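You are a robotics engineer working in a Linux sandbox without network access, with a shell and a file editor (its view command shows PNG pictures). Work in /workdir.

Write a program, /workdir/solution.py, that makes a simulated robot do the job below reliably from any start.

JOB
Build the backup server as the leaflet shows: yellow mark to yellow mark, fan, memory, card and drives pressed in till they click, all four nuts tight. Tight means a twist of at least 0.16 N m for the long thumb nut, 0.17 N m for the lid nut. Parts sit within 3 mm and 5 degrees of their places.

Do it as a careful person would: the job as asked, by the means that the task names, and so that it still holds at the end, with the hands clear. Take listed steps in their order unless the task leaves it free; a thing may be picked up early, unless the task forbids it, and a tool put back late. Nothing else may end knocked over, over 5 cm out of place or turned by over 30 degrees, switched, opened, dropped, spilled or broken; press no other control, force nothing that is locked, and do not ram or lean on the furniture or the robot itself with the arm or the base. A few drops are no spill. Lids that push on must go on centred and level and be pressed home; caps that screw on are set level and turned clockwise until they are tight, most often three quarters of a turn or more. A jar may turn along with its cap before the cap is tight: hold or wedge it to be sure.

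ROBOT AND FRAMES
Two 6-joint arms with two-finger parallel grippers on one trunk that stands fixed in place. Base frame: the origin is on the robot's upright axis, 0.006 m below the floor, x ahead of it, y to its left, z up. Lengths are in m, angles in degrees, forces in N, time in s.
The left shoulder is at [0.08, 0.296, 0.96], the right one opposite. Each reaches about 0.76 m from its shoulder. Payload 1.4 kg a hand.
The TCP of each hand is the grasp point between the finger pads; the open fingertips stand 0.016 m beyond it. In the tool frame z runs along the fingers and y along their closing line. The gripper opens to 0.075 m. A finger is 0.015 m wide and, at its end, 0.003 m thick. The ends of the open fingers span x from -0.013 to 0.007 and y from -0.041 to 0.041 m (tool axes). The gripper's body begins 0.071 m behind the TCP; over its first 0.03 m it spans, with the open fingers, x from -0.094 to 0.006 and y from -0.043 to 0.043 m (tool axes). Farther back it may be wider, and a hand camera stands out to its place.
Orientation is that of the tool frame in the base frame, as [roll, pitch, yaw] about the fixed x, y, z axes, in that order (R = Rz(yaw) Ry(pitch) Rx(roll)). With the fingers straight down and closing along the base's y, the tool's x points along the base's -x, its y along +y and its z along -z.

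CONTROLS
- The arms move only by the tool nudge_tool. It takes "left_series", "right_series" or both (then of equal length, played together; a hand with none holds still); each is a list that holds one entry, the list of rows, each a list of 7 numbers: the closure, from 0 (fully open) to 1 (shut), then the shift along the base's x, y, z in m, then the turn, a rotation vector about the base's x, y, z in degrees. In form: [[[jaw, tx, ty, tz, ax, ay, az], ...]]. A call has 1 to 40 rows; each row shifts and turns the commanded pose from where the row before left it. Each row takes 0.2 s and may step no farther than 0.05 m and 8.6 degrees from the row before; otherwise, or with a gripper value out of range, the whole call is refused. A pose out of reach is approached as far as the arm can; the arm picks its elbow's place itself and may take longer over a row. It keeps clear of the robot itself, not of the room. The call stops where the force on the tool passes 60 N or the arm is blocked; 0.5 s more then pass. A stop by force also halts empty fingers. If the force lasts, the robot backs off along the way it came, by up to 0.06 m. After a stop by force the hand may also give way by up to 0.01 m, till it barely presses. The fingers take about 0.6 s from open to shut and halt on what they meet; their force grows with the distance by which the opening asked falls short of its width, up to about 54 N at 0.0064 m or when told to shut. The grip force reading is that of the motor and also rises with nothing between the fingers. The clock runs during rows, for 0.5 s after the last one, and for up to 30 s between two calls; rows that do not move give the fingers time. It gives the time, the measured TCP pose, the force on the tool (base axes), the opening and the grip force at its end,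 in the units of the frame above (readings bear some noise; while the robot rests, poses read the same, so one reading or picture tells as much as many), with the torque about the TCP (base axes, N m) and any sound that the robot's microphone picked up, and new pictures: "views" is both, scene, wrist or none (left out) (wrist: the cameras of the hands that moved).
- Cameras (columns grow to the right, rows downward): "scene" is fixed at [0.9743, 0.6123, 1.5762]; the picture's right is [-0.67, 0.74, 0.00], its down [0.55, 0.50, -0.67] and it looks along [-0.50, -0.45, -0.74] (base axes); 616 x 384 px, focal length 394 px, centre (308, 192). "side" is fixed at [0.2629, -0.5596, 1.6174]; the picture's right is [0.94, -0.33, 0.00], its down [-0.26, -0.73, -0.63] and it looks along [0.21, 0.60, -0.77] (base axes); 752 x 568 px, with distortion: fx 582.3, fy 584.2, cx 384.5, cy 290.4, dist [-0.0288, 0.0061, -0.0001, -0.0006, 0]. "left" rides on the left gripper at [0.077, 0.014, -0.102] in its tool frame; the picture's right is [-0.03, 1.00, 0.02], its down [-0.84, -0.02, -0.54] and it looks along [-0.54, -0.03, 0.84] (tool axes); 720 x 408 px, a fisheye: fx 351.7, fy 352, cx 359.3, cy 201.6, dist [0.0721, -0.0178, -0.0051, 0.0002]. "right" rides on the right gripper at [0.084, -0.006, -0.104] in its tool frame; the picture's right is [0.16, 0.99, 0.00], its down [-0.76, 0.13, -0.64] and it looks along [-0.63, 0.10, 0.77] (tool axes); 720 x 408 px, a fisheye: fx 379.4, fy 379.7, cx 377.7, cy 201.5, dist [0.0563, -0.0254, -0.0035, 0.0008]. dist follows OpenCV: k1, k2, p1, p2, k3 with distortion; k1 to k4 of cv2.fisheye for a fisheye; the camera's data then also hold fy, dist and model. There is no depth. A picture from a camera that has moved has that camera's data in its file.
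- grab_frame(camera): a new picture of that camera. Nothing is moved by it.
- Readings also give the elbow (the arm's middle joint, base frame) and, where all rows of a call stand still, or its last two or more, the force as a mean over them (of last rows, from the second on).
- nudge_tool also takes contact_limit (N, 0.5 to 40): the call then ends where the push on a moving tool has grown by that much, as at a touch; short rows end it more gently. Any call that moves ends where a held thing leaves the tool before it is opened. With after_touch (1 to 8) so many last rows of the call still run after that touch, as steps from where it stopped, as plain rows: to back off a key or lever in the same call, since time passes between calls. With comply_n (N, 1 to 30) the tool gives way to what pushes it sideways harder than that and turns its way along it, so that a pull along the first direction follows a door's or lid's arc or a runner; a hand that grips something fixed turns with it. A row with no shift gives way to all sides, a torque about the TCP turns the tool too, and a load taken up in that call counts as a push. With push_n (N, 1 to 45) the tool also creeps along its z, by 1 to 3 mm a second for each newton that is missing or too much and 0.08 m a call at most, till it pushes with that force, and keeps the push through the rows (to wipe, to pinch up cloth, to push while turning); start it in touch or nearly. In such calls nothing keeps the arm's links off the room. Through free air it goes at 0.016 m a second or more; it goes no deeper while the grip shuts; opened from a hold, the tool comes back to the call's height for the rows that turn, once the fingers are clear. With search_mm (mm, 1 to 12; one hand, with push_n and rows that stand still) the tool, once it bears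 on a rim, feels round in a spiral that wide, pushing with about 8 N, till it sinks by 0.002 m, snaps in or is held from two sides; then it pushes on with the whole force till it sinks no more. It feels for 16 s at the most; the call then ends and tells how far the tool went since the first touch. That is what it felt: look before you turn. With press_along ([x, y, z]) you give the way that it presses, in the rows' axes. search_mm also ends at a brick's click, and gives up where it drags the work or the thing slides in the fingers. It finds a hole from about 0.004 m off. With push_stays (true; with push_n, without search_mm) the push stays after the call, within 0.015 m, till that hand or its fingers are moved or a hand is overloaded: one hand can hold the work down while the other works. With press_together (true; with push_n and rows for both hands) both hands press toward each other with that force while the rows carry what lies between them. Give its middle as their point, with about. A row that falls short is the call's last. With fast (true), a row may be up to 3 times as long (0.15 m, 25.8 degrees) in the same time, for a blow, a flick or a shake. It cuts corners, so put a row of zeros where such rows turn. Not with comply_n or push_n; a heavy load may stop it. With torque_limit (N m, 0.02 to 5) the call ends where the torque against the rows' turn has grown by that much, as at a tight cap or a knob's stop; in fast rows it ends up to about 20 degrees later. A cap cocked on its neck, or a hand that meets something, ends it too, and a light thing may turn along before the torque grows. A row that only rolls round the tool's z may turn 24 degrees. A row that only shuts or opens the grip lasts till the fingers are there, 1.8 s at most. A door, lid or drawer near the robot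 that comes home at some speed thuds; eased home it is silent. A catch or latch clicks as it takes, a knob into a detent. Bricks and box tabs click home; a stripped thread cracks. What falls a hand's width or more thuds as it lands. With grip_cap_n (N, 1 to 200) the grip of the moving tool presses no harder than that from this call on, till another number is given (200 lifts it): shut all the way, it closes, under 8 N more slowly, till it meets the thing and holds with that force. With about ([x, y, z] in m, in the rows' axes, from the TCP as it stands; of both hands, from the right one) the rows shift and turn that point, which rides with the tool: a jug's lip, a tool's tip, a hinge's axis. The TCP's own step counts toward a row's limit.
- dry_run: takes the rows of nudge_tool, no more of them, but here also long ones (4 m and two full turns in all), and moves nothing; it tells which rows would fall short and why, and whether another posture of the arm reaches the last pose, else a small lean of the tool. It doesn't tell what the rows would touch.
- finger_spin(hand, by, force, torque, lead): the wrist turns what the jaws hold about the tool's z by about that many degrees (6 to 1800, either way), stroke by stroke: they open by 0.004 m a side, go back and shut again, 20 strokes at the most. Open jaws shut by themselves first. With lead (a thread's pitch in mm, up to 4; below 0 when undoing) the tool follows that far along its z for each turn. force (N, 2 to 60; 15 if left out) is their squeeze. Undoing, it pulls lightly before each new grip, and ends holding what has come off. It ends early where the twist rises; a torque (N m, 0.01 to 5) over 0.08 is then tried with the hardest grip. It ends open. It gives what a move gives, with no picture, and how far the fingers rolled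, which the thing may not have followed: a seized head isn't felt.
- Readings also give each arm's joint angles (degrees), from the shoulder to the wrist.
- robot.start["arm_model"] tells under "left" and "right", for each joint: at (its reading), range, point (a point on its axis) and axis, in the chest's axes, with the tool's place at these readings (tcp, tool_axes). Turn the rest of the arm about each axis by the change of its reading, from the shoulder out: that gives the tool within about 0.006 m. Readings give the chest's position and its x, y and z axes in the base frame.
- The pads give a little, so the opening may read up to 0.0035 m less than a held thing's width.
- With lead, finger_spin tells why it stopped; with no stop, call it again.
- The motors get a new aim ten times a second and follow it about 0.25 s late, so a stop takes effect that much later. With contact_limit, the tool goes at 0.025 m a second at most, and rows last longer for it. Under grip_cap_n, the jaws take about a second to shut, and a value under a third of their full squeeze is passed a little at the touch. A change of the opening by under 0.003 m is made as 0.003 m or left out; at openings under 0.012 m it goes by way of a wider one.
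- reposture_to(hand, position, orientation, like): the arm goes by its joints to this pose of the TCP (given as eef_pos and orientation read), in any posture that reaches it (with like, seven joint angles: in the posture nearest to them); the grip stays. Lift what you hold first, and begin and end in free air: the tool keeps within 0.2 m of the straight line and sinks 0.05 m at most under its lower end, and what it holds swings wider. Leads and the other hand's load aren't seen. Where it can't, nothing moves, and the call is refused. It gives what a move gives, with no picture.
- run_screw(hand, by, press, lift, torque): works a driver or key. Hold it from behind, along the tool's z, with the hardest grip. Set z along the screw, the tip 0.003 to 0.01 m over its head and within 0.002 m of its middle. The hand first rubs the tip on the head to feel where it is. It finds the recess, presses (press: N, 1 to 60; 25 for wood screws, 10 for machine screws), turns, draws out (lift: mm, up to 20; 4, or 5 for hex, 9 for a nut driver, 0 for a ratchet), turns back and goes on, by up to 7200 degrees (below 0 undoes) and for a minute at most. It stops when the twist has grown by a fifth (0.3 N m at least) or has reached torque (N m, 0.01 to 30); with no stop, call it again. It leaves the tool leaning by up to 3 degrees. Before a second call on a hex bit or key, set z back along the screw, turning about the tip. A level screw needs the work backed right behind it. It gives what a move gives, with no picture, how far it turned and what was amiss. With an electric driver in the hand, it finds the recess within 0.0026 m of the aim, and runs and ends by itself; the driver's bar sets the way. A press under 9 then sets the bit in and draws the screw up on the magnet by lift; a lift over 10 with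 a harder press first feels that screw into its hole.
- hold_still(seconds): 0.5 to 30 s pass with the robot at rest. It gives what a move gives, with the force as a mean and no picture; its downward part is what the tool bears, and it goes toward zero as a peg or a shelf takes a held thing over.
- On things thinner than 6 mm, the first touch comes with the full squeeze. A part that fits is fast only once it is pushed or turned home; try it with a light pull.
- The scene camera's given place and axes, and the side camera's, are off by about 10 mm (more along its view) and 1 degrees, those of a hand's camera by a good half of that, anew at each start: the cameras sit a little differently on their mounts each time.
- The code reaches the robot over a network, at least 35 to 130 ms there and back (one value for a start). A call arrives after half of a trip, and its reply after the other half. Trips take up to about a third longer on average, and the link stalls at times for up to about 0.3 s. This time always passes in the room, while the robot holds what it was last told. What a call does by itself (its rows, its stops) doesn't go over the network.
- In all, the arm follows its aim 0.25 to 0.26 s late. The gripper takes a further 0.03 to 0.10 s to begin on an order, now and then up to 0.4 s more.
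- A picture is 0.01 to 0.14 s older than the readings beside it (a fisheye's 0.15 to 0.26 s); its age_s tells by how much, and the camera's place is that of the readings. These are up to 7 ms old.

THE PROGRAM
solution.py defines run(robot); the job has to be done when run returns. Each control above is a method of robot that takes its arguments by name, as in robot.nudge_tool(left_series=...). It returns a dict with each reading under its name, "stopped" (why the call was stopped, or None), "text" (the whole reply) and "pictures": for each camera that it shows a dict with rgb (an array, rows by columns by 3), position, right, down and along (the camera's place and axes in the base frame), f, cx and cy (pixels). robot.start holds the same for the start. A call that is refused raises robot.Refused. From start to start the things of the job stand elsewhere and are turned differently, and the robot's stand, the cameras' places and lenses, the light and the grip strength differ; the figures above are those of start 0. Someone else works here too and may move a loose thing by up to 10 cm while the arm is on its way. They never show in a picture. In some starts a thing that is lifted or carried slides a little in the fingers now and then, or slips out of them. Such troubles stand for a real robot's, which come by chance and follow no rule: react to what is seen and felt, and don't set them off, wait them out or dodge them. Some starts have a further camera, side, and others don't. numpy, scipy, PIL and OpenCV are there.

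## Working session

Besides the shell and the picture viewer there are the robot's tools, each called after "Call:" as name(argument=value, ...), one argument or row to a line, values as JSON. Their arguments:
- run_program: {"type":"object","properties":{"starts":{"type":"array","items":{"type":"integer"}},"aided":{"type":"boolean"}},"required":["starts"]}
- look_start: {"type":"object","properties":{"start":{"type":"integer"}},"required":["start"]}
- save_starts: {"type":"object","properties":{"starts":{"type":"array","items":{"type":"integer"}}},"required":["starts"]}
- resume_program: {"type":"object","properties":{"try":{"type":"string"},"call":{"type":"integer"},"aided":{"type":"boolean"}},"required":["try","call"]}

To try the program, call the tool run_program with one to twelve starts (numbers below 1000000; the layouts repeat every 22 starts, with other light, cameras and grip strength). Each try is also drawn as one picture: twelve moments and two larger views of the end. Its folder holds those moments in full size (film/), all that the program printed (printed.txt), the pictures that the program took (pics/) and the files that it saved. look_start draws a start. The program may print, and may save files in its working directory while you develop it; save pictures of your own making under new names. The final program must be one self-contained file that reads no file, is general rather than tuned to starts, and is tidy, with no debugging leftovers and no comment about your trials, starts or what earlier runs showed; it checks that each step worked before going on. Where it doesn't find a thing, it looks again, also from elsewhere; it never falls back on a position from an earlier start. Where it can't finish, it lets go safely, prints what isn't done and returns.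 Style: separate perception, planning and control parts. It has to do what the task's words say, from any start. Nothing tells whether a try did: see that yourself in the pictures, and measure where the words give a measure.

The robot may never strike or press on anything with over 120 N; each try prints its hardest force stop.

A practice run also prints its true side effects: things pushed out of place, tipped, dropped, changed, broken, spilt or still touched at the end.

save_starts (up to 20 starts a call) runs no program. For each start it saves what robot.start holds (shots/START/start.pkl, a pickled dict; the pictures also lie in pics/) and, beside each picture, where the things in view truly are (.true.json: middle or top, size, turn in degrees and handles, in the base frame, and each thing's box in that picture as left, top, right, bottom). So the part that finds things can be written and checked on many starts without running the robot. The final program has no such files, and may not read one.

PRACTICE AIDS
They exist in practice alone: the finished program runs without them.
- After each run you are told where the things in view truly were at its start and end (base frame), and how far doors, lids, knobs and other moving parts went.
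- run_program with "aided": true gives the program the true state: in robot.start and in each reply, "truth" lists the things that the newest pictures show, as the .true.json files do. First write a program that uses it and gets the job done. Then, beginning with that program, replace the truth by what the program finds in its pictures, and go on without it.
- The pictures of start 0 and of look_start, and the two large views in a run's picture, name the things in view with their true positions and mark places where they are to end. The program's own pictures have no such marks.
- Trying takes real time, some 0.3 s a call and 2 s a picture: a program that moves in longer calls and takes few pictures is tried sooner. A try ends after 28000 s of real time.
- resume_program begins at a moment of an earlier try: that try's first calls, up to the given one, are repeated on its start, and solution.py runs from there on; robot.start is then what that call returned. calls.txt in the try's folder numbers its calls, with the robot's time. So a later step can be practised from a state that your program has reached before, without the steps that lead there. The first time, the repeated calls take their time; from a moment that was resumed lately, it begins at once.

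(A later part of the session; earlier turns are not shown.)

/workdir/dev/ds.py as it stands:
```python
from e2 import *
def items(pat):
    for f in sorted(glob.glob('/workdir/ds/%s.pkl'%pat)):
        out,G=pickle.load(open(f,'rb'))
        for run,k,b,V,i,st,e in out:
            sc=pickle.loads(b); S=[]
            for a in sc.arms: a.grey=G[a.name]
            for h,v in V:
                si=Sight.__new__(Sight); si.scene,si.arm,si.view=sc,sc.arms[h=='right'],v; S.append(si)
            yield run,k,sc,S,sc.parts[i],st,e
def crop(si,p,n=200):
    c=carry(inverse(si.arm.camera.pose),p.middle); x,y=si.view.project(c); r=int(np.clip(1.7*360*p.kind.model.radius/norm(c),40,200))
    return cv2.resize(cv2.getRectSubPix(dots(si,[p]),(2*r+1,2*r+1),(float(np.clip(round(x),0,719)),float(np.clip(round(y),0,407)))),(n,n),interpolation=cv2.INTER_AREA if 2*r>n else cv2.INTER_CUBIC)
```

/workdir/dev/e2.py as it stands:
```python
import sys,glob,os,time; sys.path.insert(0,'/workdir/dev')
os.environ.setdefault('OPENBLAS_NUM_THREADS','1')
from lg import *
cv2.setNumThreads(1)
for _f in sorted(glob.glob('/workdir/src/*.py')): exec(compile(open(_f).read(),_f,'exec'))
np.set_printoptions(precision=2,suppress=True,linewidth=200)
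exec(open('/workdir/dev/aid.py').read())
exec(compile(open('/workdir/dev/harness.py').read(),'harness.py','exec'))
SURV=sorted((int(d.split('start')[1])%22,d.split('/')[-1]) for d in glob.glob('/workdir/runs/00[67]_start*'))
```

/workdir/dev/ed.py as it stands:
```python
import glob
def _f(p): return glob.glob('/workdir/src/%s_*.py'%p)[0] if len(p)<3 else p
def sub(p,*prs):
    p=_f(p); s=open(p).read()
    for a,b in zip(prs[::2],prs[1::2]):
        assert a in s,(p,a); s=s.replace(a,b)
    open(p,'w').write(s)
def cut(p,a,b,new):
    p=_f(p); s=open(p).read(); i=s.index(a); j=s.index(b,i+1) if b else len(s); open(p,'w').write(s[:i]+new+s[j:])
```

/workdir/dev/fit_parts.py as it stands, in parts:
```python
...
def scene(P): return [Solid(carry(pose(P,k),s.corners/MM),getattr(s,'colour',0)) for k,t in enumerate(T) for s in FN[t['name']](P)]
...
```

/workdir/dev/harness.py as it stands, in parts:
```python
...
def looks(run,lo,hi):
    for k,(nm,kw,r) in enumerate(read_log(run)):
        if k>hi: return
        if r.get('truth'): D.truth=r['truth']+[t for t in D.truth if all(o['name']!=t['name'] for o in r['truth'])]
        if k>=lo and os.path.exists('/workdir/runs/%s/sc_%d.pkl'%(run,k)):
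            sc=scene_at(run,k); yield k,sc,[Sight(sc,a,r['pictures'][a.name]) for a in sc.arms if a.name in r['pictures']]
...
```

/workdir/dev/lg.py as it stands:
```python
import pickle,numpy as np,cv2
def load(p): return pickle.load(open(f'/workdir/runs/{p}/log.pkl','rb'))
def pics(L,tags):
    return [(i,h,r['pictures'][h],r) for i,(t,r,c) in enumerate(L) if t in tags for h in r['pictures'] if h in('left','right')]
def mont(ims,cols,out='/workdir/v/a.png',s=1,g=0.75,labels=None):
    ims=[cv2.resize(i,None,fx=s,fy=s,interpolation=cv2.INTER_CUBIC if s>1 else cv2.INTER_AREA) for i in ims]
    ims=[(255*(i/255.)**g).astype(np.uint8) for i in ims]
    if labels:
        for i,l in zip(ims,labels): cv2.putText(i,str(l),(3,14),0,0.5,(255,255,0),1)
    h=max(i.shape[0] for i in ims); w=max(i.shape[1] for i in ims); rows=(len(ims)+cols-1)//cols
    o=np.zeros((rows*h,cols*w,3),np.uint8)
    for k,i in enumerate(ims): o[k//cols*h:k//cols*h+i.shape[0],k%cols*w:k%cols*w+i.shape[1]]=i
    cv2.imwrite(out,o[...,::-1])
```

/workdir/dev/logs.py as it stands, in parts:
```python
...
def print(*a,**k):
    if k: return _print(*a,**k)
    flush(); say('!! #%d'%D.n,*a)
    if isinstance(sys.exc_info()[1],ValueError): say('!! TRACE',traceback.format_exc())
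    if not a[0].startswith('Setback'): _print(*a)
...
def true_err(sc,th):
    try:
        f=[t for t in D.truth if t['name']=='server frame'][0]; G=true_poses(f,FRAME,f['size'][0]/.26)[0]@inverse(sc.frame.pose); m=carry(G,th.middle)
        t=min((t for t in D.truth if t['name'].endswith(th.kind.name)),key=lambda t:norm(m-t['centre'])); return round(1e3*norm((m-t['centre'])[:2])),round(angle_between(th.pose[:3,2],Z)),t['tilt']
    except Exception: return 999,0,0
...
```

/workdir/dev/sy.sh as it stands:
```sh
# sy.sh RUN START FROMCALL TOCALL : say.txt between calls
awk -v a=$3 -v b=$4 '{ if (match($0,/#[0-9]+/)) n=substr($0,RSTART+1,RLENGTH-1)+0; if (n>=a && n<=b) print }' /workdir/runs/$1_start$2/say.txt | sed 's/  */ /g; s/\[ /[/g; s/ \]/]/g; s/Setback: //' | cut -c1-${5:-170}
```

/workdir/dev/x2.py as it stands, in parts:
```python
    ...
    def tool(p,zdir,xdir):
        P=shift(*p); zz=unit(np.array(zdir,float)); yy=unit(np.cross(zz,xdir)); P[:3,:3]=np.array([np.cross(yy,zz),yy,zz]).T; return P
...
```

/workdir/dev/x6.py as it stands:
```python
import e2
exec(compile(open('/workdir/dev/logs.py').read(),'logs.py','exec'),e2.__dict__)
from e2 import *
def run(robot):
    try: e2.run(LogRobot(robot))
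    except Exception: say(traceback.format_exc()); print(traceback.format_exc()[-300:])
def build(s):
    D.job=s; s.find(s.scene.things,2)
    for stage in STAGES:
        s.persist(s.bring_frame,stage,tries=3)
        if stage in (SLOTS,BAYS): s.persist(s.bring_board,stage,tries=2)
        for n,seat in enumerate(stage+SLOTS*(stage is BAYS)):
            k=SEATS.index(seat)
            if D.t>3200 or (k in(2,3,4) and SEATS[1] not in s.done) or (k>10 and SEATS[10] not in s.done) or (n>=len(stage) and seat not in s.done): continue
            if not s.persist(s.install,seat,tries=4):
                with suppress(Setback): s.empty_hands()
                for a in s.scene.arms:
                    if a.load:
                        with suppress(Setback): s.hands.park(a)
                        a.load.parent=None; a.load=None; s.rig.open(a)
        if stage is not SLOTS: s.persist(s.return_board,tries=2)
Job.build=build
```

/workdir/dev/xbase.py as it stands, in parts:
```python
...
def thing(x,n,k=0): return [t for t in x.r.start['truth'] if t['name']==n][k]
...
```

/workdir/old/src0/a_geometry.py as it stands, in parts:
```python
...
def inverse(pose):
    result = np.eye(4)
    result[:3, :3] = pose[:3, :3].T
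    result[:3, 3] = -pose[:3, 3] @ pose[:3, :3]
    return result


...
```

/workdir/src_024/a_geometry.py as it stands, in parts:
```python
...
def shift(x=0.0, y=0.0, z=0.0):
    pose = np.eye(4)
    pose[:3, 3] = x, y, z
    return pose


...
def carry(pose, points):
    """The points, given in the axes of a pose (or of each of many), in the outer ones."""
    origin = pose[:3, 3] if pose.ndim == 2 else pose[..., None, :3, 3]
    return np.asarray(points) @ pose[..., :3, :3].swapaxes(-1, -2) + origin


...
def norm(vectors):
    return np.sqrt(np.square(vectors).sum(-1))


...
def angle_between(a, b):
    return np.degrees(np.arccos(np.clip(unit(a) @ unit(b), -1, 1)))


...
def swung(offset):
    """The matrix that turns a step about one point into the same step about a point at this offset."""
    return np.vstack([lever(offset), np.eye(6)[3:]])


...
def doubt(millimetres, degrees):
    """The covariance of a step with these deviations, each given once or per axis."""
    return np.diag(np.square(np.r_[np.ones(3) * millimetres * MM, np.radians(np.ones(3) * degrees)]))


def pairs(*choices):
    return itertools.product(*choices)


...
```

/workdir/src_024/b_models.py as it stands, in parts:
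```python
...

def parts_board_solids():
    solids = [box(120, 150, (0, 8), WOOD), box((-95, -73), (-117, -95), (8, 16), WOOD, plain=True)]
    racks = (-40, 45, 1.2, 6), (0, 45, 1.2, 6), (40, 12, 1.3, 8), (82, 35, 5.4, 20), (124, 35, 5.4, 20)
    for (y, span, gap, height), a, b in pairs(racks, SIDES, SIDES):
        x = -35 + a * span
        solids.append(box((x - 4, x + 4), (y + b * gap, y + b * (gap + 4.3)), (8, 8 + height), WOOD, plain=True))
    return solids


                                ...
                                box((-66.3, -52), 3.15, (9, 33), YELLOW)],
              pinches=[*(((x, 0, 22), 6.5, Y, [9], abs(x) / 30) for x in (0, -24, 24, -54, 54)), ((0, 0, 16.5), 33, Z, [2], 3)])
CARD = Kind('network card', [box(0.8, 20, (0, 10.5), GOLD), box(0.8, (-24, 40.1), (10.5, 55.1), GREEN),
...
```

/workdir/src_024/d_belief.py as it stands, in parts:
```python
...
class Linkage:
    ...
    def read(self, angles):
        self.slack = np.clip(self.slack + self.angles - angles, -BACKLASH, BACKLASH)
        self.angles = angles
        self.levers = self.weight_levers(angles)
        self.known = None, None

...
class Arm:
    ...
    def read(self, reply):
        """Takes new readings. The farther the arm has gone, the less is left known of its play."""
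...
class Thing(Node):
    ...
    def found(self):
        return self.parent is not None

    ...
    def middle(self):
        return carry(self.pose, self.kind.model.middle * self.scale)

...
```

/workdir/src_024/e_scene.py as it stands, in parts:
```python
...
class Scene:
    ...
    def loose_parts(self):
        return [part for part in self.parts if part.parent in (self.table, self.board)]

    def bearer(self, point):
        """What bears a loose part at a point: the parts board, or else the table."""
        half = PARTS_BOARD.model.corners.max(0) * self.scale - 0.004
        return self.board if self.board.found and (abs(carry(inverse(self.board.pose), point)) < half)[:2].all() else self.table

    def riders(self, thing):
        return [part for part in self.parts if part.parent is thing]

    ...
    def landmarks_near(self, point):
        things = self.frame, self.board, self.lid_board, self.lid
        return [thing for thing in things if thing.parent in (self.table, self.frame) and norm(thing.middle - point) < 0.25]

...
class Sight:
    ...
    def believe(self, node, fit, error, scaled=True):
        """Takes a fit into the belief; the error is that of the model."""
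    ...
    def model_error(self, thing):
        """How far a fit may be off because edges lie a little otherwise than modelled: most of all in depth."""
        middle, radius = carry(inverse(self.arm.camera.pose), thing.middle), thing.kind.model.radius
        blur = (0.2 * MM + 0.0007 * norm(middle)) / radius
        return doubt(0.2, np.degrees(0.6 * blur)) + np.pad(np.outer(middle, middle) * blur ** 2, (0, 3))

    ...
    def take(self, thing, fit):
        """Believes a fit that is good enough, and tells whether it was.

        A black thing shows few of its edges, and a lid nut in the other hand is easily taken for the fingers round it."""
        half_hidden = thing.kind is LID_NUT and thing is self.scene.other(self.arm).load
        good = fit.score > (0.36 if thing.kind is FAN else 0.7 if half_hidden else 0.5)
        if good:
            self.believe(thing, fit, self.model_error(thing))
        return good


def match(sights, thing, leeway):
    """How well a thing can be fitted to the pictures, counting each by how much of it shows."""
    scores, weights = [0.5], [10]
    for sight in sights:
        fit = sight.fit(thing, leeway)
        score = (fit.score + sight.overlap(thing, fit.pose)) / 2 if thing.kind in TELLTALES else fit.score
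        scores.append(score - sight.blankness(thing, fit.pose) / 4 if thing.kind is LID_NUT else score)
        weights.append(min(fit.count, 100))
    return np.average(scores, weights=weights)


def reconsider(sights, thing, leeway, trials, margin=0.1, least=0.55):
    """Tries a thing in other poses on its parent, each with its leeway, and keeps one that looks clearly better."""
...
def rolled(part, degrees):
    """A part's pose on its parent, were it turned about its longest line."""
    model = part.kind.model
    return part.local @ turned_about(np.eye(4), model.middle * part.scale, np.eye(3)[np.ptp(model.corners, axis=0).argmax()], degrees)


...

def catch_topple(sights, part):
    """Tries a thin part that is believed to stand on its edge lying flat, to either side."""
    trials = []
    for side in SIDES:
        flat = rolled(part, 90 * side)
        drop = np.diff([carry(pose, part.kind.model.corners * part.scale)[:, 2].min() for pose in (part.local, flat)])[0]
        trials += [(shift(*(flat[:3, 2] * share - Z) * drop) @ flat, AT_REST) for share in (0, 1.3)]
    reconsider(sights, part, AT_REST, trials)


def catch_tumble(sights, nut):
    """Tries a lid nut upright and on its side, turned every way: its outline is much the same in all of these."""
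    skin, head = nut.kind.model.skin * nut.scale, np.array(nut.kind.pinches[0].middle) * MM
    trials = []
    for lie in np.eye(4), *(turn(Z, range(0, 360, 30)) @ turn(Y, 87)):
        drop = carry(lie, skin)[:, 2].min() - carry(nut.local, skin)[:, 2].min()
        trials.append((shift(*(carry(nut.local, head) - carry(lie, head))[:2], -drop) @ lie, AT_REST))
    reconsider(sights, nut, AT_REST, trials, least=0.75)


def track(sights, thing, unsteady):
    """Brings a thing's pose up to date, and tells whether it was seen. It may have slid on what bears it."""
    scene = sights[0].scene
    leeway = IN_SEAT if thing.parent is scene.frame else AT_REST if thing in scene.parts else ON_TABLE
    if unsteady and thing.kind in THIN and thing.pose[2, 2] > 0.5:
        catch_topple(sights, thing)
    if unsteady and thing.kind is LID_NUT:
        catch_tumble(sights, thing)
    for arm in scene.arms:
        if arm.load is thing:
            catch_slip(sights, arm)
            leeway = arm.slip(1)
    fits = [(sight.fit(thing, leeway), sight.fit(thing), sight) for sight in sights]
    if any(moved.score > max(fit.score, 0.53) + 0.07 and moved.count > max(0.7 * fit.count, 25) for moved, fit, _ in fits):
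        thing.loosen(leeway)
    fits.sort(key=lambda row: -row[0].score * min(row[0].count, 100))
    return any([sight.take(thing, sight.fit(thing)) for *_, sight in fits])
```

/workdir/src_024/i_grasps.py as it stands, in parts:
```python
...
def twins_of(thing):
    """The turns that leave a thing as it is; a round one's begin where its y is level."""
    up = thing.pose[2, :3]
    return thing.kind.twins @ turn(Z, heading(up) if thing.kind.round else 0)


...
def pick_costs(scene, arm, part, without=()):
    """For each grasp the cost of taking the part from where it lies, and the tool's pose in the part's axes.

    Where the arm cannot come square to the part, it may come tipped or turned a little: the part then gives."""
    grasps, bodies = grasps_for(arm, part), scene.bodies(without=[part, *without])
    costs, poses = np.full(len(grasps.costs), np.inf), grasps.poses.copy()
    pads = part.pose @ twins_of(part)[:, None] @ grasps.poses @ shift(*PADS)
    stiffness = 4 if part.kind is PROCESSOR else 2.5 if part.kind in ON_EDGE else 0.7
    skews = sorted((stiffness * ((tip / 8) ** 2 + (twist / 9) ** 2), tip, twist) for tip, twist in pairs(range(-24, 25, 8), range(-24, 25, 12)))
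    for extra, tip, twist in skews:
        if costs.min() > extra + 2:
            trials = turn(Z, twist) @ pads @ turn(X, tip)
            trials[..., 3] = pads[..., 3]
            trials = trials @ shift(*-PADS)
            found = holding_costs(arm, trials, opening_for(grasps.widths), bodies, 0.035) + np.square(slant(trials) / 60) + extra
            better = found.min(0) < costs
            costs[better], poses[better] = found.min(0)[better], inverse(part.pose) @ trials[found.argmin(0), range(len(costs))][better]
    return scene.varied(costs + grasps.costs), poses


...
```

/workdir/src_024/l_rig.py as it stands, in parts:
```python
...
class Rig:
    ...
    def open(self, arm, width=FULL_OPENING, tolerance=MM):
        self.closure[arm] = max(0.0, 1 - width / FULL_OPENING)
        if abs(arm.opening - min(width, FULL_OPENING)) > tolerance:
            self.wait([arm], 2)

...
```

View /workdir/v/a.png

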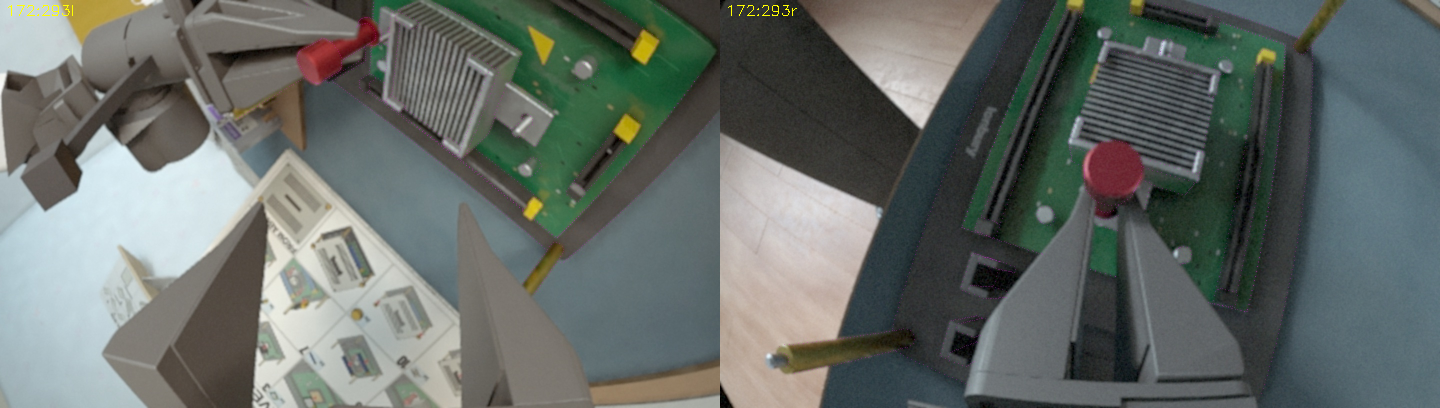

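```bash
cd /workdir && cat src/g_survey.py | sed -n 20,163p; sed -n 1,130p src/d_belief.py | grep -n "def \|class " ; grep -n "def ground" -A14 src/*.py; grep -n "def swung" -A6 src/*.py
```

```text
    def sights(self, indices=None):
        """Takes the arms back, in thought, to each picture in turn."""
        for index in range(len(self.shots)) if indices is None else indices:
            reply, arm = self.shots[index]
            self.scene.read(reply)
            yield Sight(self.scene, arm, reply['pictures'][arm.name])
        self.scene.read(self.shots[-1][0])

    def best_views(self, thing):
        """The pictures that show a thing, those first that show it largest and whole."""
        points, merits = carry(thing.pose, thing.kind.model.points[:60] * thing.scale), []
        for view, to_camera, hidden in self.masks:
            pixels = view.project(carry(to_camera, points))
            columns, rows = pixels[view.inside(pixels, 8)].astype(int).T
            share = np.sum(~hidden[rows, columns]) / len(points)
            merits.append((share > 0.35) * share ** 2 / norm(carry(to_camera, thing.middle)))
        return np.argsort(merits)[::-1][:np.count_nonzero(merits)]

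    def follow(self, thing, pose, leeway, most):
        """Fits a thing to the pictures, from a guess on and the best fits first, and tells how well that went."""
        thing.put(self.scene.table, pose, leeway)
        scores = dict.fromkeys(self.best_views(thing)[:most], 0.0)
        left, bar = list(scores), 0.78
        while left and bar > 0.49:
            for sight, index in zip(self.sights(tuple(left)), tuple(left)):
                fit = sight.fit(thing)
                scores[index] = fit.score * (fit.count > 15 and fit.share > 0.2)
                if scores[index] > bar and sight.take(thing, fit):
                    left.remove(index)
            bar = min(bar - 0.09, max(scores.values()) - 0.01)
        return sum(sorted(scores.values())[-3:]) / np.clip(np.count_nonzero(list(scores.values())) + 0.4, 1, 3)

    def open_cells(self, *things):
        """The cells of the chart that lie on the table, within reach, and neither under the leaflet nor near these things."""
        scene = self.scene
        cells = (scene.overhang(CHART) < 0) & (norm((abs(CHART) - scene.arms[0].linkage.root)[..., :2]) < 0.78)
        back, aside, _ = np.moveaxis(carry(inverse(scene.leaflet), CHART), -1, 0)
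        cells &= (back < 0) | (abs(aside) > 0.2 + back / 2)
        for thing in things:
            cells &= (norm((CHART - thing.middle)[..., :2]) > 0.2) | (not thing.found)
        return cells

    def find_flat(self, top, thing, allowed, leeway, least):
        """Tries a large flat thing where the top view suggests it, and keeps the best if it is good enough."""
        colours, best, where = seen_from_above(thing.kind, thing.scale), least, None
        yaws = range(0, 180, 4) if thing.kind is LID else heading(self.scene.edge[:, 1]) + np.arange(-40, 41, 4)
        for pose in itertools.islice(top.matches(colours, yaws, allowed), 4):
            pose = self.scene.table.pose @ pose @ shift(z=0.006 * (thing.kind is LID))
            if best < least + 0.25:
                with self.scene.belief.on_trial():
                    score = self.follow(thing, pose, leeway, 5)
                best, where = (score + 0.03, pose) if score > best else (best, where)
        if where is not None:
            self.follow(thing, where, leeway, None)
            top.explain(thing)

    def find_frame(self):
        """Finds the frame in single pictures, as they don't agree before it has shown how the arms truly stand."""
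        scene, leeway, greens, trials = self.scene, doubt((12, 12, 0), (0, 0, 3)), [], [(0.55, None)]
        for sight in self.sights():
            sight.fit_fingers()
            greens.append(np.sum((tones_of(sight.view) - sight.arm.grey) @ (0, 1, -0.5) < -0.45))
        if scene.frame.found:
            with scene.belief.on_trial():
                trials.append((self.follow(scene.frame, scene.frame.pose, leeway, 7) + 0.1, scene.frame.pose))
        for index in np.argsort(greens)[:-7:-1]:
            if trials[-1][0] < 0.72:
                matches = TopView(self, [index]).matches(seen_from_above(FRAME, scene.scale), range(0, 360, 4), self.open_cells())
                pose = scene.table.pose @ next(matches)
                with scene.belief.on_trial():
                    trials.append((self.follow(scene.frame, pose, leeway, 7), pose))
        pose = max(trials, key=lambda trial: trial[0])[1]
        if pose is not None:
            self.follow(scene.frame, pose, leeway, None)

    def find_workplace(self):
        """Finds the table's edge, the leaflet, the lid and the boards round the frame."""
        scene, frame, top = self.scene, self.scene.frame, TopView(self)
        top.explain(frame)
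        nearer = norm(CHART) < norm(frame.pose[:2, 3]) - 0.08
        scene.edge = next(top.matches(np.repeat([[WOOD] * 251, [TABLE] * 251], 6, axis=0), np.arange(-60, 60, 0.7), nearer))
        back, aside, _ = np.moveaxis((CHART - frame.middle) @ scene.edge[:3, :3], -1, 0)
        yaws, behind = heading(scene.edge[:, 0]) + np.arange(-24, 25, 3), (back > 0.1) & (abs(aside) < 0.2)
        scene.leaflet = next(top.matches(np.repeat([[TABLE] * 91, [WHITE] * 91], 8, axis=0), yaws, behind))
        self.find_lid(top)
        for board, other in (scene.board, scene.lid), (scene.lid_board, scene.board):
            self.find_flat(top, board, self.open_cells(frame, other) & (scene.overhang(CHART) < -0.1), ON_TABLE, 0.5)

    def find_lid(self, top):
        self.find_flat(top, self.scene.lid, self.open_cells(), doubt((8, 8, 3), (1.5, 1.5, 3)), 0.7)

    def find_part(self, chart, part):
        """Tries a part at the chart's guesses, and keeps the best if it is good enough."""
        tilt = 1.5 if part.kind.round else 5
        leeway, best, where = doubt((4, 4, 3), (tilt, tilt, 9)), 0.68, None
        for cells in itertools.islice(chart.likely_cells(part.kind), 4):
            for colour_score, pose in chart.guesses(part, cells, 6) if best < 0.85 else []:
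                odds = 0.4 * colour_score + 0.04 * (pose[2, 2] - 1) - 0.25 * (pose[2, 2] < -0.5)
                odds -= 0.15 * any(kind is part.kind and norm(place - pose[:3, 3]) < 0.02 for kind, place in self.scene.false_finds)
                if best < 0.88 + odds and colour_score > 0.08:
                    with self.scene.belief.on_trial():
                        score = self.follow(part, pose, leeway, 3)
                        if score + odds > best and not self.scene.clashes(part, 7 * MM * (score > 0.8)):
                            best, where = score + odds, part.pose
        if where is not None:
            self.follow(part, where, leeway / 4, 6)
            chart.explain(part)

    def find_parts(self):
        """Looks for all the small parts whose places aren't known."""
        chart = ColourChart(self, self.open_cells())
        for part in sorted(self.scene.parts, key=lambda part: (part.kind in (SINK, FAN), -part.kind.model.radius)):
            if not part.found and part.kind is not LID:
                self.find_part(chart, part)

    def load_board(self):
        """Turns the parts board so that its tall racks are by the drives, and lets the parts on it go with it."""
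        scene, board = self.scene, self.scene.board
        parts = [part for part in scene.parts if part.parent is scene.table]
        drives_side = sum(carry(inverse(board.pose), part.middle)[1] for part in parts if part.kind is DRIVE)
        if drives_side < 0 and not scene.riders(board):
            board.local = board.local @ turn(Z, 180)
        for part in parts:
            part.ride_on(scene.bearer(part.middle), doubt(0, 0))

    def find_all(self):
        """Checks that the known things are still there, and looks for the others."""
        scene = self.scene
        self.find_frame()
        if not scene.frame.found or any(arm.load for arm in scene.arms):
            return
        if scene.board.found:
            self.follow(scene.board, scene.board.pose, ON_TABLE, 6)
        else:
            self.find_workplace()
        for part in scene.loose_parts():
            if self.follow(part, part.pose, AT_REST / 9, 5) < (0.45 if part.kind is FAN else 0.55):
                part.parent = None
        if not scene.lid.found:
            self.find_lid(TopView(self))
        self.find_parts()
        if scene.board.found:
            self.load_board()
7:class Belief:
10:    def __init__(self):
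14:    def __len__(self):
17:    def add(self, unknown, covariance):
24:    def move(self, step):
28:    def doubt(self, slopes):
31:    def fuse(self, measure, information, rounds=1):
45:    def on_trial(self):
53:    def restate(self, slots, slopes, covariance):
60:class Numbers:
63:    def __init__(self, belief, values, deviations):
67:    def move(self, step):
71:class Node:
74:    def __init__(self, belief, parent, local, covariance):
78:    def move(self, step):
82:    def base(self):
86:    def pose(self):
89:    def slopes(self, point):
95:    def ride_on(self, parent, covariance):
102:    def put(self, parent, pose, covariance):
107:    def loosen(self, covariance):
119:class Linkage:
122:    def __init__(self, belief, side):
src/c_view.py:88:def ground(bodies, points):
src/c_view.py-89-    """The height of the bodies' topmost surface over or under each point."""
src/c_view.py-90-    eye = np.array([0.5, 0, 20])
src/c_view.py-91-    rays = unit(points.reshape(-1, 3) - eye)
src/c_view.py-92-    depth = cast([body._replace(pose=shift(*-eye) @ body.pose) for body in bodies], rays)[0]
src/c_view.py-93-    return np.maximum(eye[2] + depth * rays[:, 2], 0).reshape(points.shape[:-1])
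src/c_view.py-94-
src/c_view.py-95-
src/c_view.py-96-def outline(view, body, others, most, offsets, margin=4, creases=False):
src/c_view.py-97-    """Points on the body's visible edges, and the colours that belong at these pixel offsets across them."""
src/c_view.py-98-    model, pose, scale = body
src/c_view.py-99-    eye = -pose[:3, 3] @ pose[:3, :3] / scale
src/c_view.py-100-    facing = np.einsum('nfk,nk->nf', model.normals, eye - model.points) > 0
src/c_view.py-101-    sharp = creases & (np.einsum('nk,nk->n', model.normals[:, 0], model.normals[:, 1]) < 0.5)
src/c_view.py-102-    chosen = np.flatnonzero(facing.any(1) & (sharp | ~facing.all(1)))
src/a_geometry.py:112:def swung(offset):
src/a_geometry.py-113-    """The matrix that turns a step about one point into the same step about a point at this offset."""
src/a_geometry.py-114-    return np.vstack([lever(offset), np.eye(6)[3:]])
src/a_geometry.py-115-
src/a_geometry.py-116-
src/a_geometry.py-117-def step_axes(pose):
src/a_geometry.py-118-    """The matrix that turns a step from the pose's axes into the outer ones."""
```

```bash
cd /workdir && sed -n 26,118p src/d_belief.py; sed -n 252,272p src/d_belief.py; cat dev/tt.py | head -40; grep -n "def looks" -A32 dev/*.py | head -50
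```

```text
            unknown.move(step[unknown.slots])

    def doubt(self, slopes):
        return slopes @ self.covariance @ slopes.T

    def fuse(self, measure, information, rounds=1):
        """Takes in a measurement; `measure()` gives what is unexplained of it, and its slopes."""
        done = np.zeros(len(self))
        for _ in range(rounds):
            miss, slopes = measure()
            trust = information @ inverse(np.eye(len(miss)) + self.doubt(slopes) @ information)
            gain = self.covariance @ slopes.T @ trust
            step = gain @ (miss + slopes @ done)
            self.move(step - done)
            done = step
        self.covariance -= gain @ (slopes @ self.covariance)
        self.covariance = (self.covariance + self.covariance.T) / 2

    @contextmanager
    def on_trial(self):
        """Forgets afterwards what is learnt meanwhile."""
        covariance, states = self.covariance.copy(), [dict(vars(unknown)) for unknown in self.unknowns]
        yield
        self.covariance = covariance
        for unknown, state in zip(self.unknowns, states):
            vars(unknown).update(state)

    def restate(self, slots, slopes, covariance):
        """Makes the error in these slots the given mix of all errors, plus a new one."""
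        self.covariance[slots] = slopes @ self.covariance
        self.covariance[:, slots] = self.covariance @ slopes.T
        self.covariance[slots, slots] += covariance


class Numbers:
    """Plain unknown numbers."""

    def __init__(self, belief, values, deviations):
        self.values = np.array(values, float)
        self.slots = belief.add(self, np.diag(np.square(deviations)))

    def move(self, step):
        self.values = self.values + step


class Node:
    """An unknown pose that rides on its parent."""

    def __init__(self, belief, parent, local, covariance):
        self.belief, self.parent, self.local = belief, parent, local
        self.slots = belief.add(self, covariance)

    def move(self, step):
        self.local = stepped(self.local, step)

    @property
    def base(self):
        return self.parent.pose if self.parent else np.eye(4)

    @property
    def pose(self):
        return self.base @ self.local

    def slopes(self, point):
        """How a point riding on this node shifts and turns (base axes) with each unknown."""
        slopes = self.parent.slopes(point) if self.parent else np.zeros((6, len(self.belief)))
        slopes[:, self.slots] = swung(point - self.pose[:3, 3]) @ step_axes(self.base)
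        return slopes

    def ride_on(self, parent, covariance):
        """Goes over to another parent where it is, give or take the covariance (that parent's axes)."""
        pose = self.pose
        slopes = step_axes(parent.pose).T @ (self.slopes(pose[:3, 3]) - parent.slopes(pose[:3, 3]))
        self.belief.restate(self.slots, slopes, covariance)
        self.parent, self.local = parent, inverse(parent.pose) @ pose

    def put(self, parent, pose, covariance):
        """Forgets what was known, and starts from this pose."""
        self.belief.restate(self.slots, np.zeros((6, len(self.belief))), covariance)
        self.parent, self.local = parent, inverse(parent.pose) @ pose

    def loosen(self, covariance):
        self.belief.covariance[self.slots, self.slots] += covariance


UPPER_ARM, FOREARM, WRIST = 0.264, float(np.hypot(0.245, 0.06)), 0.074
LINKS = (shift(), Z), (shift(0.02), Y), (shift(z=UPPER_ARM), Y), (shift(z=FOREARM), Y), (shift(z=WRIST), X), (shift(), Z)
FLANGE_TO_TOOL = np.array([0.044, 0, 0.1662])
JOINT_LOW = np.array([-69, -60, 8, -74, -88, -117.5])
JOINT_HIGH = np.array([69, 115, 150, 101.5, 88, 117.5])
BACKLASH = np.array([0.12, 0.02, 0.02, 0.035, 0.045, 0.03])


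class Thing(Node):
    """A thing on the table, in a hand or in the server."""

    def __init__(self, belief, kind, size):
        super().__init__(belief, None, np.eye(4), doubt(0, 0))
        self.kind, self.size = kind, size

    @property
    def found(self):
        return self.parent is not None

    @property
    def scale(self):
        return self.size.values[0]

    @property
    def middle(self):
        return carry(self.pose, self.kind.model.middle * self.scale)

    def body(self):
        return Body(self.kind.model, self.pose, self.scale)
from x6 import *
import builtins; print=builtins.print
j,D.truth=pickle.load(open('/workdir/runs/025_start172/ck_survey_1003.pkl','rb')); sc=j.scene
p=[p for p in sc.loose_parts() if p.kind is MEMORY][0]; print((inverse(sc.board.pose)@p.pose)[:3]*(1,1,1,1e3),sc.scale,true_err(sc,p),p.parent is sc.board)
a=sc.arms[1]; g=grasps_for(a,p); c,P=pick_costs(sc,a,p); print(np.isfinite(c).sum())
k=np.flatnonzero((g.widths>.02)&(slant(p.pose@g.poses)<12))
for b in sc.things:
    if b is not p and b.found:
        x=hand_gaps(a,p.pose@g.poses[k],opening_for(g.widths[k]),[b.body()])*1e3
        if x.min()<5: print(b.kind.name,x)
t=time.time(); it=Itinerary(sc,p,SEATS[6]); m=it.from_rest(); print(it.least,m.cost,m.action)
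dev/harness.py:66:def looks(run,lo,hi):
dev/harness.py-67-    for k,(nm,kw,r) in enumerate(read_log(run)):
dev/harness.py-68-        if k>hi: return
dev/harness.py-69-        if r.get('truth'): D.truth=r['truth']+[t for t in D.truth if all(o['name']!=t['name'] for o in r['truth'])]
dev/harness.py-70-        if k>=lo and os.path.exists('/workdir/runs/%s/sc_%d.pkl'%(run,k)):
dev/harness.py-71-            sc=scene_at(run,k); yield k,sc,[Sight(sc,a,r['pictures'][a.name]) for a in sc.arms if a.name in r['pictures']]
dev/harness.py-72-def dots(si,things):
dev/harness.py-73-    im=np.ascontiguousarray(si.view.rgb).copy()
dev/harness.py-74-    for t in things:
dev/harness.py-75-        b,*o=si.as_seen([t.body()]+si.scene.bodies(without=[t])[:-1]); e=outline(si.view,b,o+si.hands,700,(1.2,2.5),creases=True)
dev/harness.py-76-        for x,y in e.pixels: im[int(round(y)),int(round(x))]=(0,255,0)
dev/harness.py-77-    return im
```

```bash
cd /workdir && ls -la ds | head -30; ls dev; grep -n "def true_err" -A16 dev/x6.py dev/harness.py dev/e2.py | head -40; cd dev; sh sy.sh 025 175 735 790 200 | head -40
```

```text
total 747704
drwxr-xr-x  2 agent agent     4096 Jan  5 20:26 .
drwxr-xr-x 23 agent agent     4096 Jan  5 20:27 ..
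-rw-r--r--  1 agent agent        5 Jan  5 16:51 ln_017_start73.pk
-rw-r--r--  1 agent agent        5 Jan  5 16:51 ln_017_start74.pk
-rw-r--r--  1 agent agent        5 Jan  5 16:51 ln_017_start81.pk
-rw-r--r--  1 agent agent        5 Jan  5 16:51 ln_017_start85.pk
-rw-r--r--  1 agent agent        5 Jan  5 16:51 ln_017_start87.pk
-rw-r--r--  1 agent agent 29987023 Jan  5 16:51 ln_018_start100.pk
-rw-r--r--  1 agent agent 20285653 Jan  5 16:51 ln_018_start104.pk
-rw-r--r--  1 agent agent 23813331 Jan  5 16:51 ln_018_start88.pk
-rw-r--r--  1 agent agent 22931327 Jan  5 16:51 ln_018_start91.pk
-rw-r--r--  1 agent agent 31750947 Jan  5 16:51 ln_018_start94.pk
-rw-r--r--  1 agent agent 24695254 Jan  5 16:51 ln_018_start97.pk
-rw-r--r--  1 agent agent 22931330 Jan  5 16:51 ln_018_start98.pk
-rw-r--r--  1 agent agent 22931330 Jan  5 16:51 ln_018_start99.pk
-rw-r--r--  1 agent agent 28223105 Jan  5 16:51 ln_019_start112.pk
-rw-r--r--  1 agent agent 10582509 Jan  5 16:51 ln_019_start117.pk
-rw-r--r--  1 agent agent 26459181 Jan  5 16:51 ln_019_start118.pk
-rw-r--r--  1 agent agent 28223102 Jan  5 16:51 ln_019_start125.pk
-rw-r--r--  1 agent agent 24695254 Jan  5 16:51 ln_019_start129.pk
-rw-r--r--  1 agent agent 15875685 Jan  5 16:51 ln_019_start131.pk
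-rw-r--r--  1 agent agent 28223360 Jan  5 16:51 ln_020_start134.pk
-rw-r--r--  1 agent agent 27341263 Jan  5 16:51 ln_020_start137.pk
-rw-r--r--  1 agent agent 28223099 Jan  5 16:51 ln_020_start145.pk
-rw-r--r--  1 agent agent 22049747 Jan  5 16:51 ln_020_start146.pk
-rw-r--r--  1 agent agent 26459175 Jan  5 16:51 ln_020_start152.pk
-rw-r--r--  1 agent agent 16757610 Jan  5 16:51 ln_020_start153.pk
-rw-r--r--  1 agent agent 24695251 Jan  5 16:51 ln_022_start157.pk
-rw-r--r--  1 agent agent 21167406 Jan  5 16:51 ln_022_start158.pk
__pycache__
ac.out
ac.py
ac2.py
aid.py
ba.py
ba2.py
ba_frame.py
ba_parts.py
bd.py
bd2.py
bench.py
boot.py
bp.py
bt.py
bv.py
cl.py
col.py
col2.py
d.py
dg.sh
ds.py
dv.py
e2.py
ed.py
env.py
f1.sh
fast.txt
finger.pkl
fit_finger.py
fit_finger2.py
fit_frame.py
fit_lid.py
fit_parts.py
fit_parts2.py
fr.py
frame.pkl
greys.pk
harness.py
hg.py
hl.py
hm.py
id1.py
id1b.py
id2.py
id_166.pkl
id_170.pkl
id_173.pkl
id_174.pkl
id_66.pkl
id_70.pkl
id_71.pkl
id_73.pkl
id_74.pkl
id_81.pkl
id_85.pkl
id_87.pkl
id_t70.pkl
id_t73.pkl
id_t74.pkl
it.py
kin.py
l.py
lf.py
lg.py
logs.py
mk.py
mkbench.py
mksurv.py
mon.sh
moved.py
mp.py
mv.py
n1.py
n2.py
n3.py
n4.py
n5.py
n6.py
o1
o2
o3
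o4
om.py
ov.py
p1.py
p2.py
p3.py
p4.py
parts.pkl
pl.py
ps.py
q1.py
q10.py
q11.py
q12.py
q13.py
q14.py
q2.py
q3.py
q4.py
q5.py
q6.py
q7.py
q8.py
q9.py
rb.py
rd.py
res.txt
rp.py
sag.pkl
say.txt
sec.sh
sect.py
sh.py
sl.py
sq.sh
st1.py
st2.py
stub.py
sv.py
sy.sh
t.py
t1.py
t2.py
t3.py
t4.py
t5.py
t6.py
t7.py
t8.py
tmp.py
top.py
tp.py
tq.py
tr.py
tt.py
tw.py
tx.py
ty.py
x1.py
x2.py
x3.py
x4.py
x5.py
x6.py
x7.py
xbase.py
zoom.py
 #736 nudge_tool None | heard: snap
 press -22.0 [-2.5 -1.5 -4.9 0.1 0.4 0.1] [-2.9 -2. 20.4]
 pressed #737 True 
 #738 look r:frame 0.79/218 d1.3 l:frame 0.68/248 d0.2 r:sink 0.86/126 d1.1 l:sink 0.70/119 d1.9 r:fan 0.44/134 d0.1 l:fan 0.67/61 d2.0
 was [-1.2 -0.2 -1.7] est [-0.6 0.2 -0.2 0.3 5.1 -0.2] true [0.9 0.9 0.3 90. 1.]
* => fan est 0.0 0.0 0.0 true [0.9 0.9 0.3 90. 1.] click True lean 0.0
== checkpoint p4 call 741 t 1246.7 cpu 111
 step return_board 
== checkpoint preturn_board call 741 t 1246.7 cpu 111
 step bring_frame 
== checkpoint pbring_frame call 741 t 1246.7 cpu 113
 step bring_board 
== checkpoint pbring_board call 741 t 1246.7 cpu 116
* STEP 5 memory module
* pick #741 modul r(lean 40 off 19 wedge 0) slant 40
 #744 look r:frame 0.72/114 d4.9 r:board 0.93/83 d22.2 r:modul 0.84/254 d3.7
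!! #744 the memory module has been moved.
* pick #746 modul r(lean 40 off 19 wedge 0) slant 46
 #748 look r:frame 0.72/85 d3.8 r:board 0.76/72 d3.0 MISS modul
!! #748 the memory module is no longer where it was.
* survey #768 scale 1.044 board:(16, 0, 0) modul:(2, 12, 47)
== checkpoint survey call 768 t 1351.1 cpu 158
* pick #768 modul r(lean 40 off 19 wedge 0) slant 41
 #771 look r:board 0.88/77 d2.1 r:modul 0.58/181 d1.3 MISS frame
 #776 look r:modul 0.55/148 d1.5
 miss [-0.6 0.1 0.7 -0.1 0.2 0.3]
 width 6.8/6.8 8.4
 lift 0 33
 #785 look r:modul 0.76/71 d0.8
 in hand [-0.7 -0.1 1.2 0.7 -0. -0.3]
 vantage True el 50 d 0.29 apart 95 cpu 0.1
== checkpoint ov5 call 787 t 1400.8 cpu 168
 #788 look l:frame 0.68/281 d1.9 r:frame 0.74/244 d5.3 l:sink 0.97/115 d1.0 r:sink 0.89/125 d0.4 l:modul 0.91/234 d1.9 r:modul 0.89/69 d0.6
 was [3.2 2.6 37.3] est [5.4 1.5 42.1 -0.4 -0.5 -0.] true [4.4 1.9 41.1 0. 1.]
```

```bash
cd /workdir/dev && cat > /tmp/e.py <<'EOF'
from ed import *
cut('e','def catch_topple','def catch_tumble','''def catch_topple(sights, part):
    """Tries a thin part leaning and lying flat, to either side: about its foot, or about its middle."""
    corners, height = part.kind.model.corners * part.scale, part.kind.model.middle[2] * part.scale
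    upright, trials = max(range(0, 360, 3), key=lambda degrees: rolled(part, degrees)[2, 2]), []
    for side, (angle, share) in pairs(SIDES, ((38, 0.8), (62, 0.8), (90, 1), (90, 0))):
        pose = rolled(part, upright + side * angle)
        aside = (pose - part.local)[:2, 2] * share * height
        trials.append((shift(*aside, carry(part.local, corners)[:, 2].min() - carry(pose, corners)[:, 2].min()) @ pose, AT_REST))
    reconsider(sights, part, AT_REST, trials)


''')
sub('e','''    if unsteady and thing.kind in THIN and thing.pose[2, 2] > 0.5:''','''    if unsteady and thing.kind in THIN:''',
'''    def riders(self, thing):''','''    def resting_pose(self, part):
        """A part's pose, lifted if it lies flat and seems to have sunk into what bears it."""
        if part not in self.loose_parts() or part.pose[2, 2] > 0.5:
            return part.pose
        corners, thickness = carry(part.pose, part.kind.model.corners * part.scale), BOARD_THICKNESS * MM * self.scale
        floors = self.table.pose[2, 3] + thickness * np.array([self.bearer(corner) is self.board for corner in corners])
        return shift(z=np.clip((floors - corners[:, 2]).max(), 0, 6 * MM)) @ part.pose

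    def riders(self, thing):''',
'''        if good:
            self.believe(thing, fit, self.model_error(thing))''','''        if good:
            self.believe(thing, fit, self.model_error(thing) + glint_error(thing, fit.pose))''',
'''def match(sights, thing, leeway):''','''def glint_error(thing, pose):
    """How far a thumb nut may lean about its top if it seems to be seen end on: at a grazing angle its side is a mirror."""
    top = thing.kind.model.corners[:, 2].max() * thing.scale * Z
    end_on = thing.kind is THUMB_NUT and angle_between(pose[:3, 2], -carry(pose, top)) < 13
    about_top = swung(-pose[:3, :3] @ top)
    return end_on * about_top @ doubt(0, 40) @ about_top.T


def match(sights, thing, leeway):''')
sub('b','''def parts_board_solids():
    solids = [box(120, 150, (0, 8), WOOD),''','''BOARD_THICKNESS = 8


def parts_board_solids():
    solids = [box(120, 150, (0, BOARD_THICKNESS), WOOD),''','''((0, 0, 16.5), 33, Z, [2], 3)''','''((0, 0, 16.5), 33, Z, [2, 0], 3)''')
sub('i','''    costs, poses = np.full(len(grasps.costs), np.inf), grasps.poses.copy()
    pads = part.pose @ twins_of(part)''','''    costs, poses, rest = np.full(len(grasps.costs), np.inf), grasps.poses.copy(), scene.resting_pose(part)
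    pads = rest @ twins_of(part)''','''inverse(part.pose) @ trials[found.argmin(0), range(len(costs))][better]''','''inverse(rest) @ trials[found.argmin(0), range(len(costs))][better]''')
EOF
PYTHONPATH=. python /tmp/e.py; grep -n "def true_err" -A14 *.py | head -30; grep -n "def angle_between" -A3 ../src/a*.py; python tt.py; grep -n "def meeting_pose" -A32 ../src/j*.py
```

```text
logs.py:57:def true_err(sc,th):
logs.py-58-    try:
logs.py-59-        f=[t for t in D.truth if t['name']=='server frame'][0]; G=true_poses(f,FRAME,f['size'][0]/.26)[0]@inverse(sc.frame.pose); m=carry(G,th.middle)
logs.py-60-        t=min((t for t in D.truth if t['name'].endswith(th.kind.name)),key=lambda t:norm(m-t['centre'])); return round(1e3*norm((m-t['centre'])[:2])),round(angle_between(th.pose[:3,2],Z)),t['tilt']
logs.py-61-    except Exception: return 999,0,0
logs.py-62-@wrap(Job,'look_round')
logs.py-63-def _(s,go):
logs.py-64-    go(); E={t:true_err(s.scene,t) if t.found else None for t in s.scene.things}; say('* survey #%d scale %.3f'%(D.n,s.scene.scale),*['%s:%s'%(short(t),e) for t,e in E.items() if not e or e[0]>12 or abs(e[1]-e[2])>9]); checkpoint(s,'survey')
logs.py-65-@wrap(Job,'persist')
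logs.py-66-def _(s,go,step,*a,**k):
logs.py-67-    i=step==s.install; n=SEATS.index(a[0]) if i else step.__name__; say('* STEP' if i else '  step',n,a[0].kind.name if i else ''); r=go(); checkpoint(s,'p%s'%n); return r
logs.py-68-@wrap(Job,'inspect')
logs.py-69-def _(s,go,seat,arms,**k):
logs.py-70-    p=s.placed[seat]
logs.py-71-    try: go()
94:def angle_between(a, b):
95-    return np.degrees(np.arccos(np.clip(unit(a) @ unit(b), -1, 1)))
96-
97-
[[  1.     0.02  -0.02 -11.08]
 [  0.02  -0.     1.   -39.42]
 [  0.02  -1.    -0.     8.64]] 0.9530756183777302 (4, 90, 105) True
23
server frame [ 3.58  3.46 25.   25.   25.   25.   15.03 14.64 25.   25.   25.   25.  ]
parts board [-2.15 -0.19 -1.32  0.68 -1.38  0.59 -1.63  0.33 -1.19  0.8  -1.66  0.32]
0.7975200625769341 16.098838583190023 hand over
83:def meeting_poses(scene):
84-    """Poses, turned every way, that a part may have between the two hands."""
85-    random, poses = np.random.default_rng(0), np.tile(np.eye(4), (6000, 1, 1))
86-    poses[:, :3, :3] = Rotation.from_quat(random.standard_normal((len(poses), 4))).as_matrix()
87-    poses[:, :3, 3] = random.uniform((0.3, -0.1, 0.17), (0.48, 0.1, 0.26), (len(poses), 3))
88-    return scene.table.pose @ poses
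89-
90-
91-def meeting_ease(scene, arm, poses):
92-    """How easily (0 to 1) the arm holds a part, for each grasp and each meeting pose."""
93-    meetings = meeting_poses(scene)
94-    costs = [strain(arm, meetings @ pose) + 0.3 * strain(arm, meetings @ (pose @ shift(z=-APPROACH))) for pose in poses]
95-    return np.exp(-0.6 * np.float32(costs))
96-
97-
98:def meeting_pose(scene, giving, taking):
99-    """Where a part can best pass from one hold to the other, if anywhere."""
100-    holds, bodies = (giving, taking), scene.bodies(without=[giving.arm.load]) + [OFF_LIMITS]
101-    ease = np.prod([meeting_ease(scene, hold.arm, [hold.pose])[0] for hold in holds], 0)
102-    for pose in meeting_poses(scene)[np.argsort(-ease)[:min(np.count_nonzero(ease), 60)]]:
103-        a, b = (arm_spheres(arm, arm.linkage.angles_for(pose @ grasp @ [shift(), shift(z=-APPROACH)]), opening_for(width), False)
104-                for arm, grasp, width in holds)
105-        if gaps(np.hstack([a, b]), bodies).min() > 0.02 and sphere_gaps(a, b[0]).min() > 0:
106-            return pose
107-    return None
108-
109-
110-class Itinerary:
111-    """What it costs to get a part into a seat from any grasp: at once, by setting it down, or by handing it over."""
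112-
113-    def __init__(self, scene, part, seat):
114-        self.scene, self.part, self.seat = scene, part, seat
115-        self.grasps, self.direct = {arm: grasps_all_round(arm, part) for arm in scene.arms}, {}
116-        for arm in scene.arms:
117-            poses, widths, costs = grasps_for(arm, part)
118-            self.direct[arm] = np.resize(self.seating(arm, poses, widths)[0] + costs, len(self.grasps[arm].costs))
119-        self.least = min(costs.min() for costs in self.direct.values())
120-
121-    def seating(self, arm, poses, widths):
122-        """For each grasp the cost of seating the part with it, and the twin of the seat for that."""
123-        costs = self.scene.varied(seat_costs(self.scene, arm, self.part, self.seat, poses, widths))
124-        return costs.min(0), self.part.kind.twins[costs.argmin(0)]
125-
126-    @cached_property
127-    def ease(self):
128-        return {arm: meeting_ease(self.scene, arm, grasps.poses) for arm, grasps in self.grasps.items()}
129-
130-    def handovers(self, arm, poses, ease):
```

```bash
cd /workdir/dev && cat > tt.py <<'EOF'
from ds import *
from logs import true_err
import builtins; print=builtins.print
import re
for s in (172,173,174,175,180,181,182):
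    run='025_start%d'%s
    L=open('/workdir/runs/%s/say.txt'%run).read().split('\n')
    ks=[]
    for i,l in enumerate(L):
        if l.startswith('* pick') and ('modul' in l or 'card' in l):
            for m in L[i+1:i+4]:
                g=re.match(r' #(\d+) look',m)
                if g: ks.append(int(g[1])); break
    for k0 in ks:
      for k,sc,S in looks(run,k0,k0):
        P=[p for p in sc.loose_parts() if p.kind in THIN]
        if not P: continue
        p=min(P,key=lambda p:norm(p.middle-S[0].arm.tool.pose[:3,3]))
        b=true_err(sc,p)
        for t in sc.landmarks_near(p.middle): track(S,t,False)
        t0=time.time(); ok=track(S,p,True)
        print(s,k,p.kind.name[:6],b,'->',ok,true_err(sc,p),'%.2f %.1fs'%(match(S,p,None),time.time()-t0))
EOF
python tt.py 2>&1 | tail -50
```

```text
Traceback (most recent call last):
  File "/workdir/dev/tt.py", line 2, in <module>
    from logs import true_err
  File "/workdir/dev/logs.py", line 6, in <module>
    D.o=[]; D.bear=[]; D.pics=True
    ^
NameError: name 'D' is not defined
```

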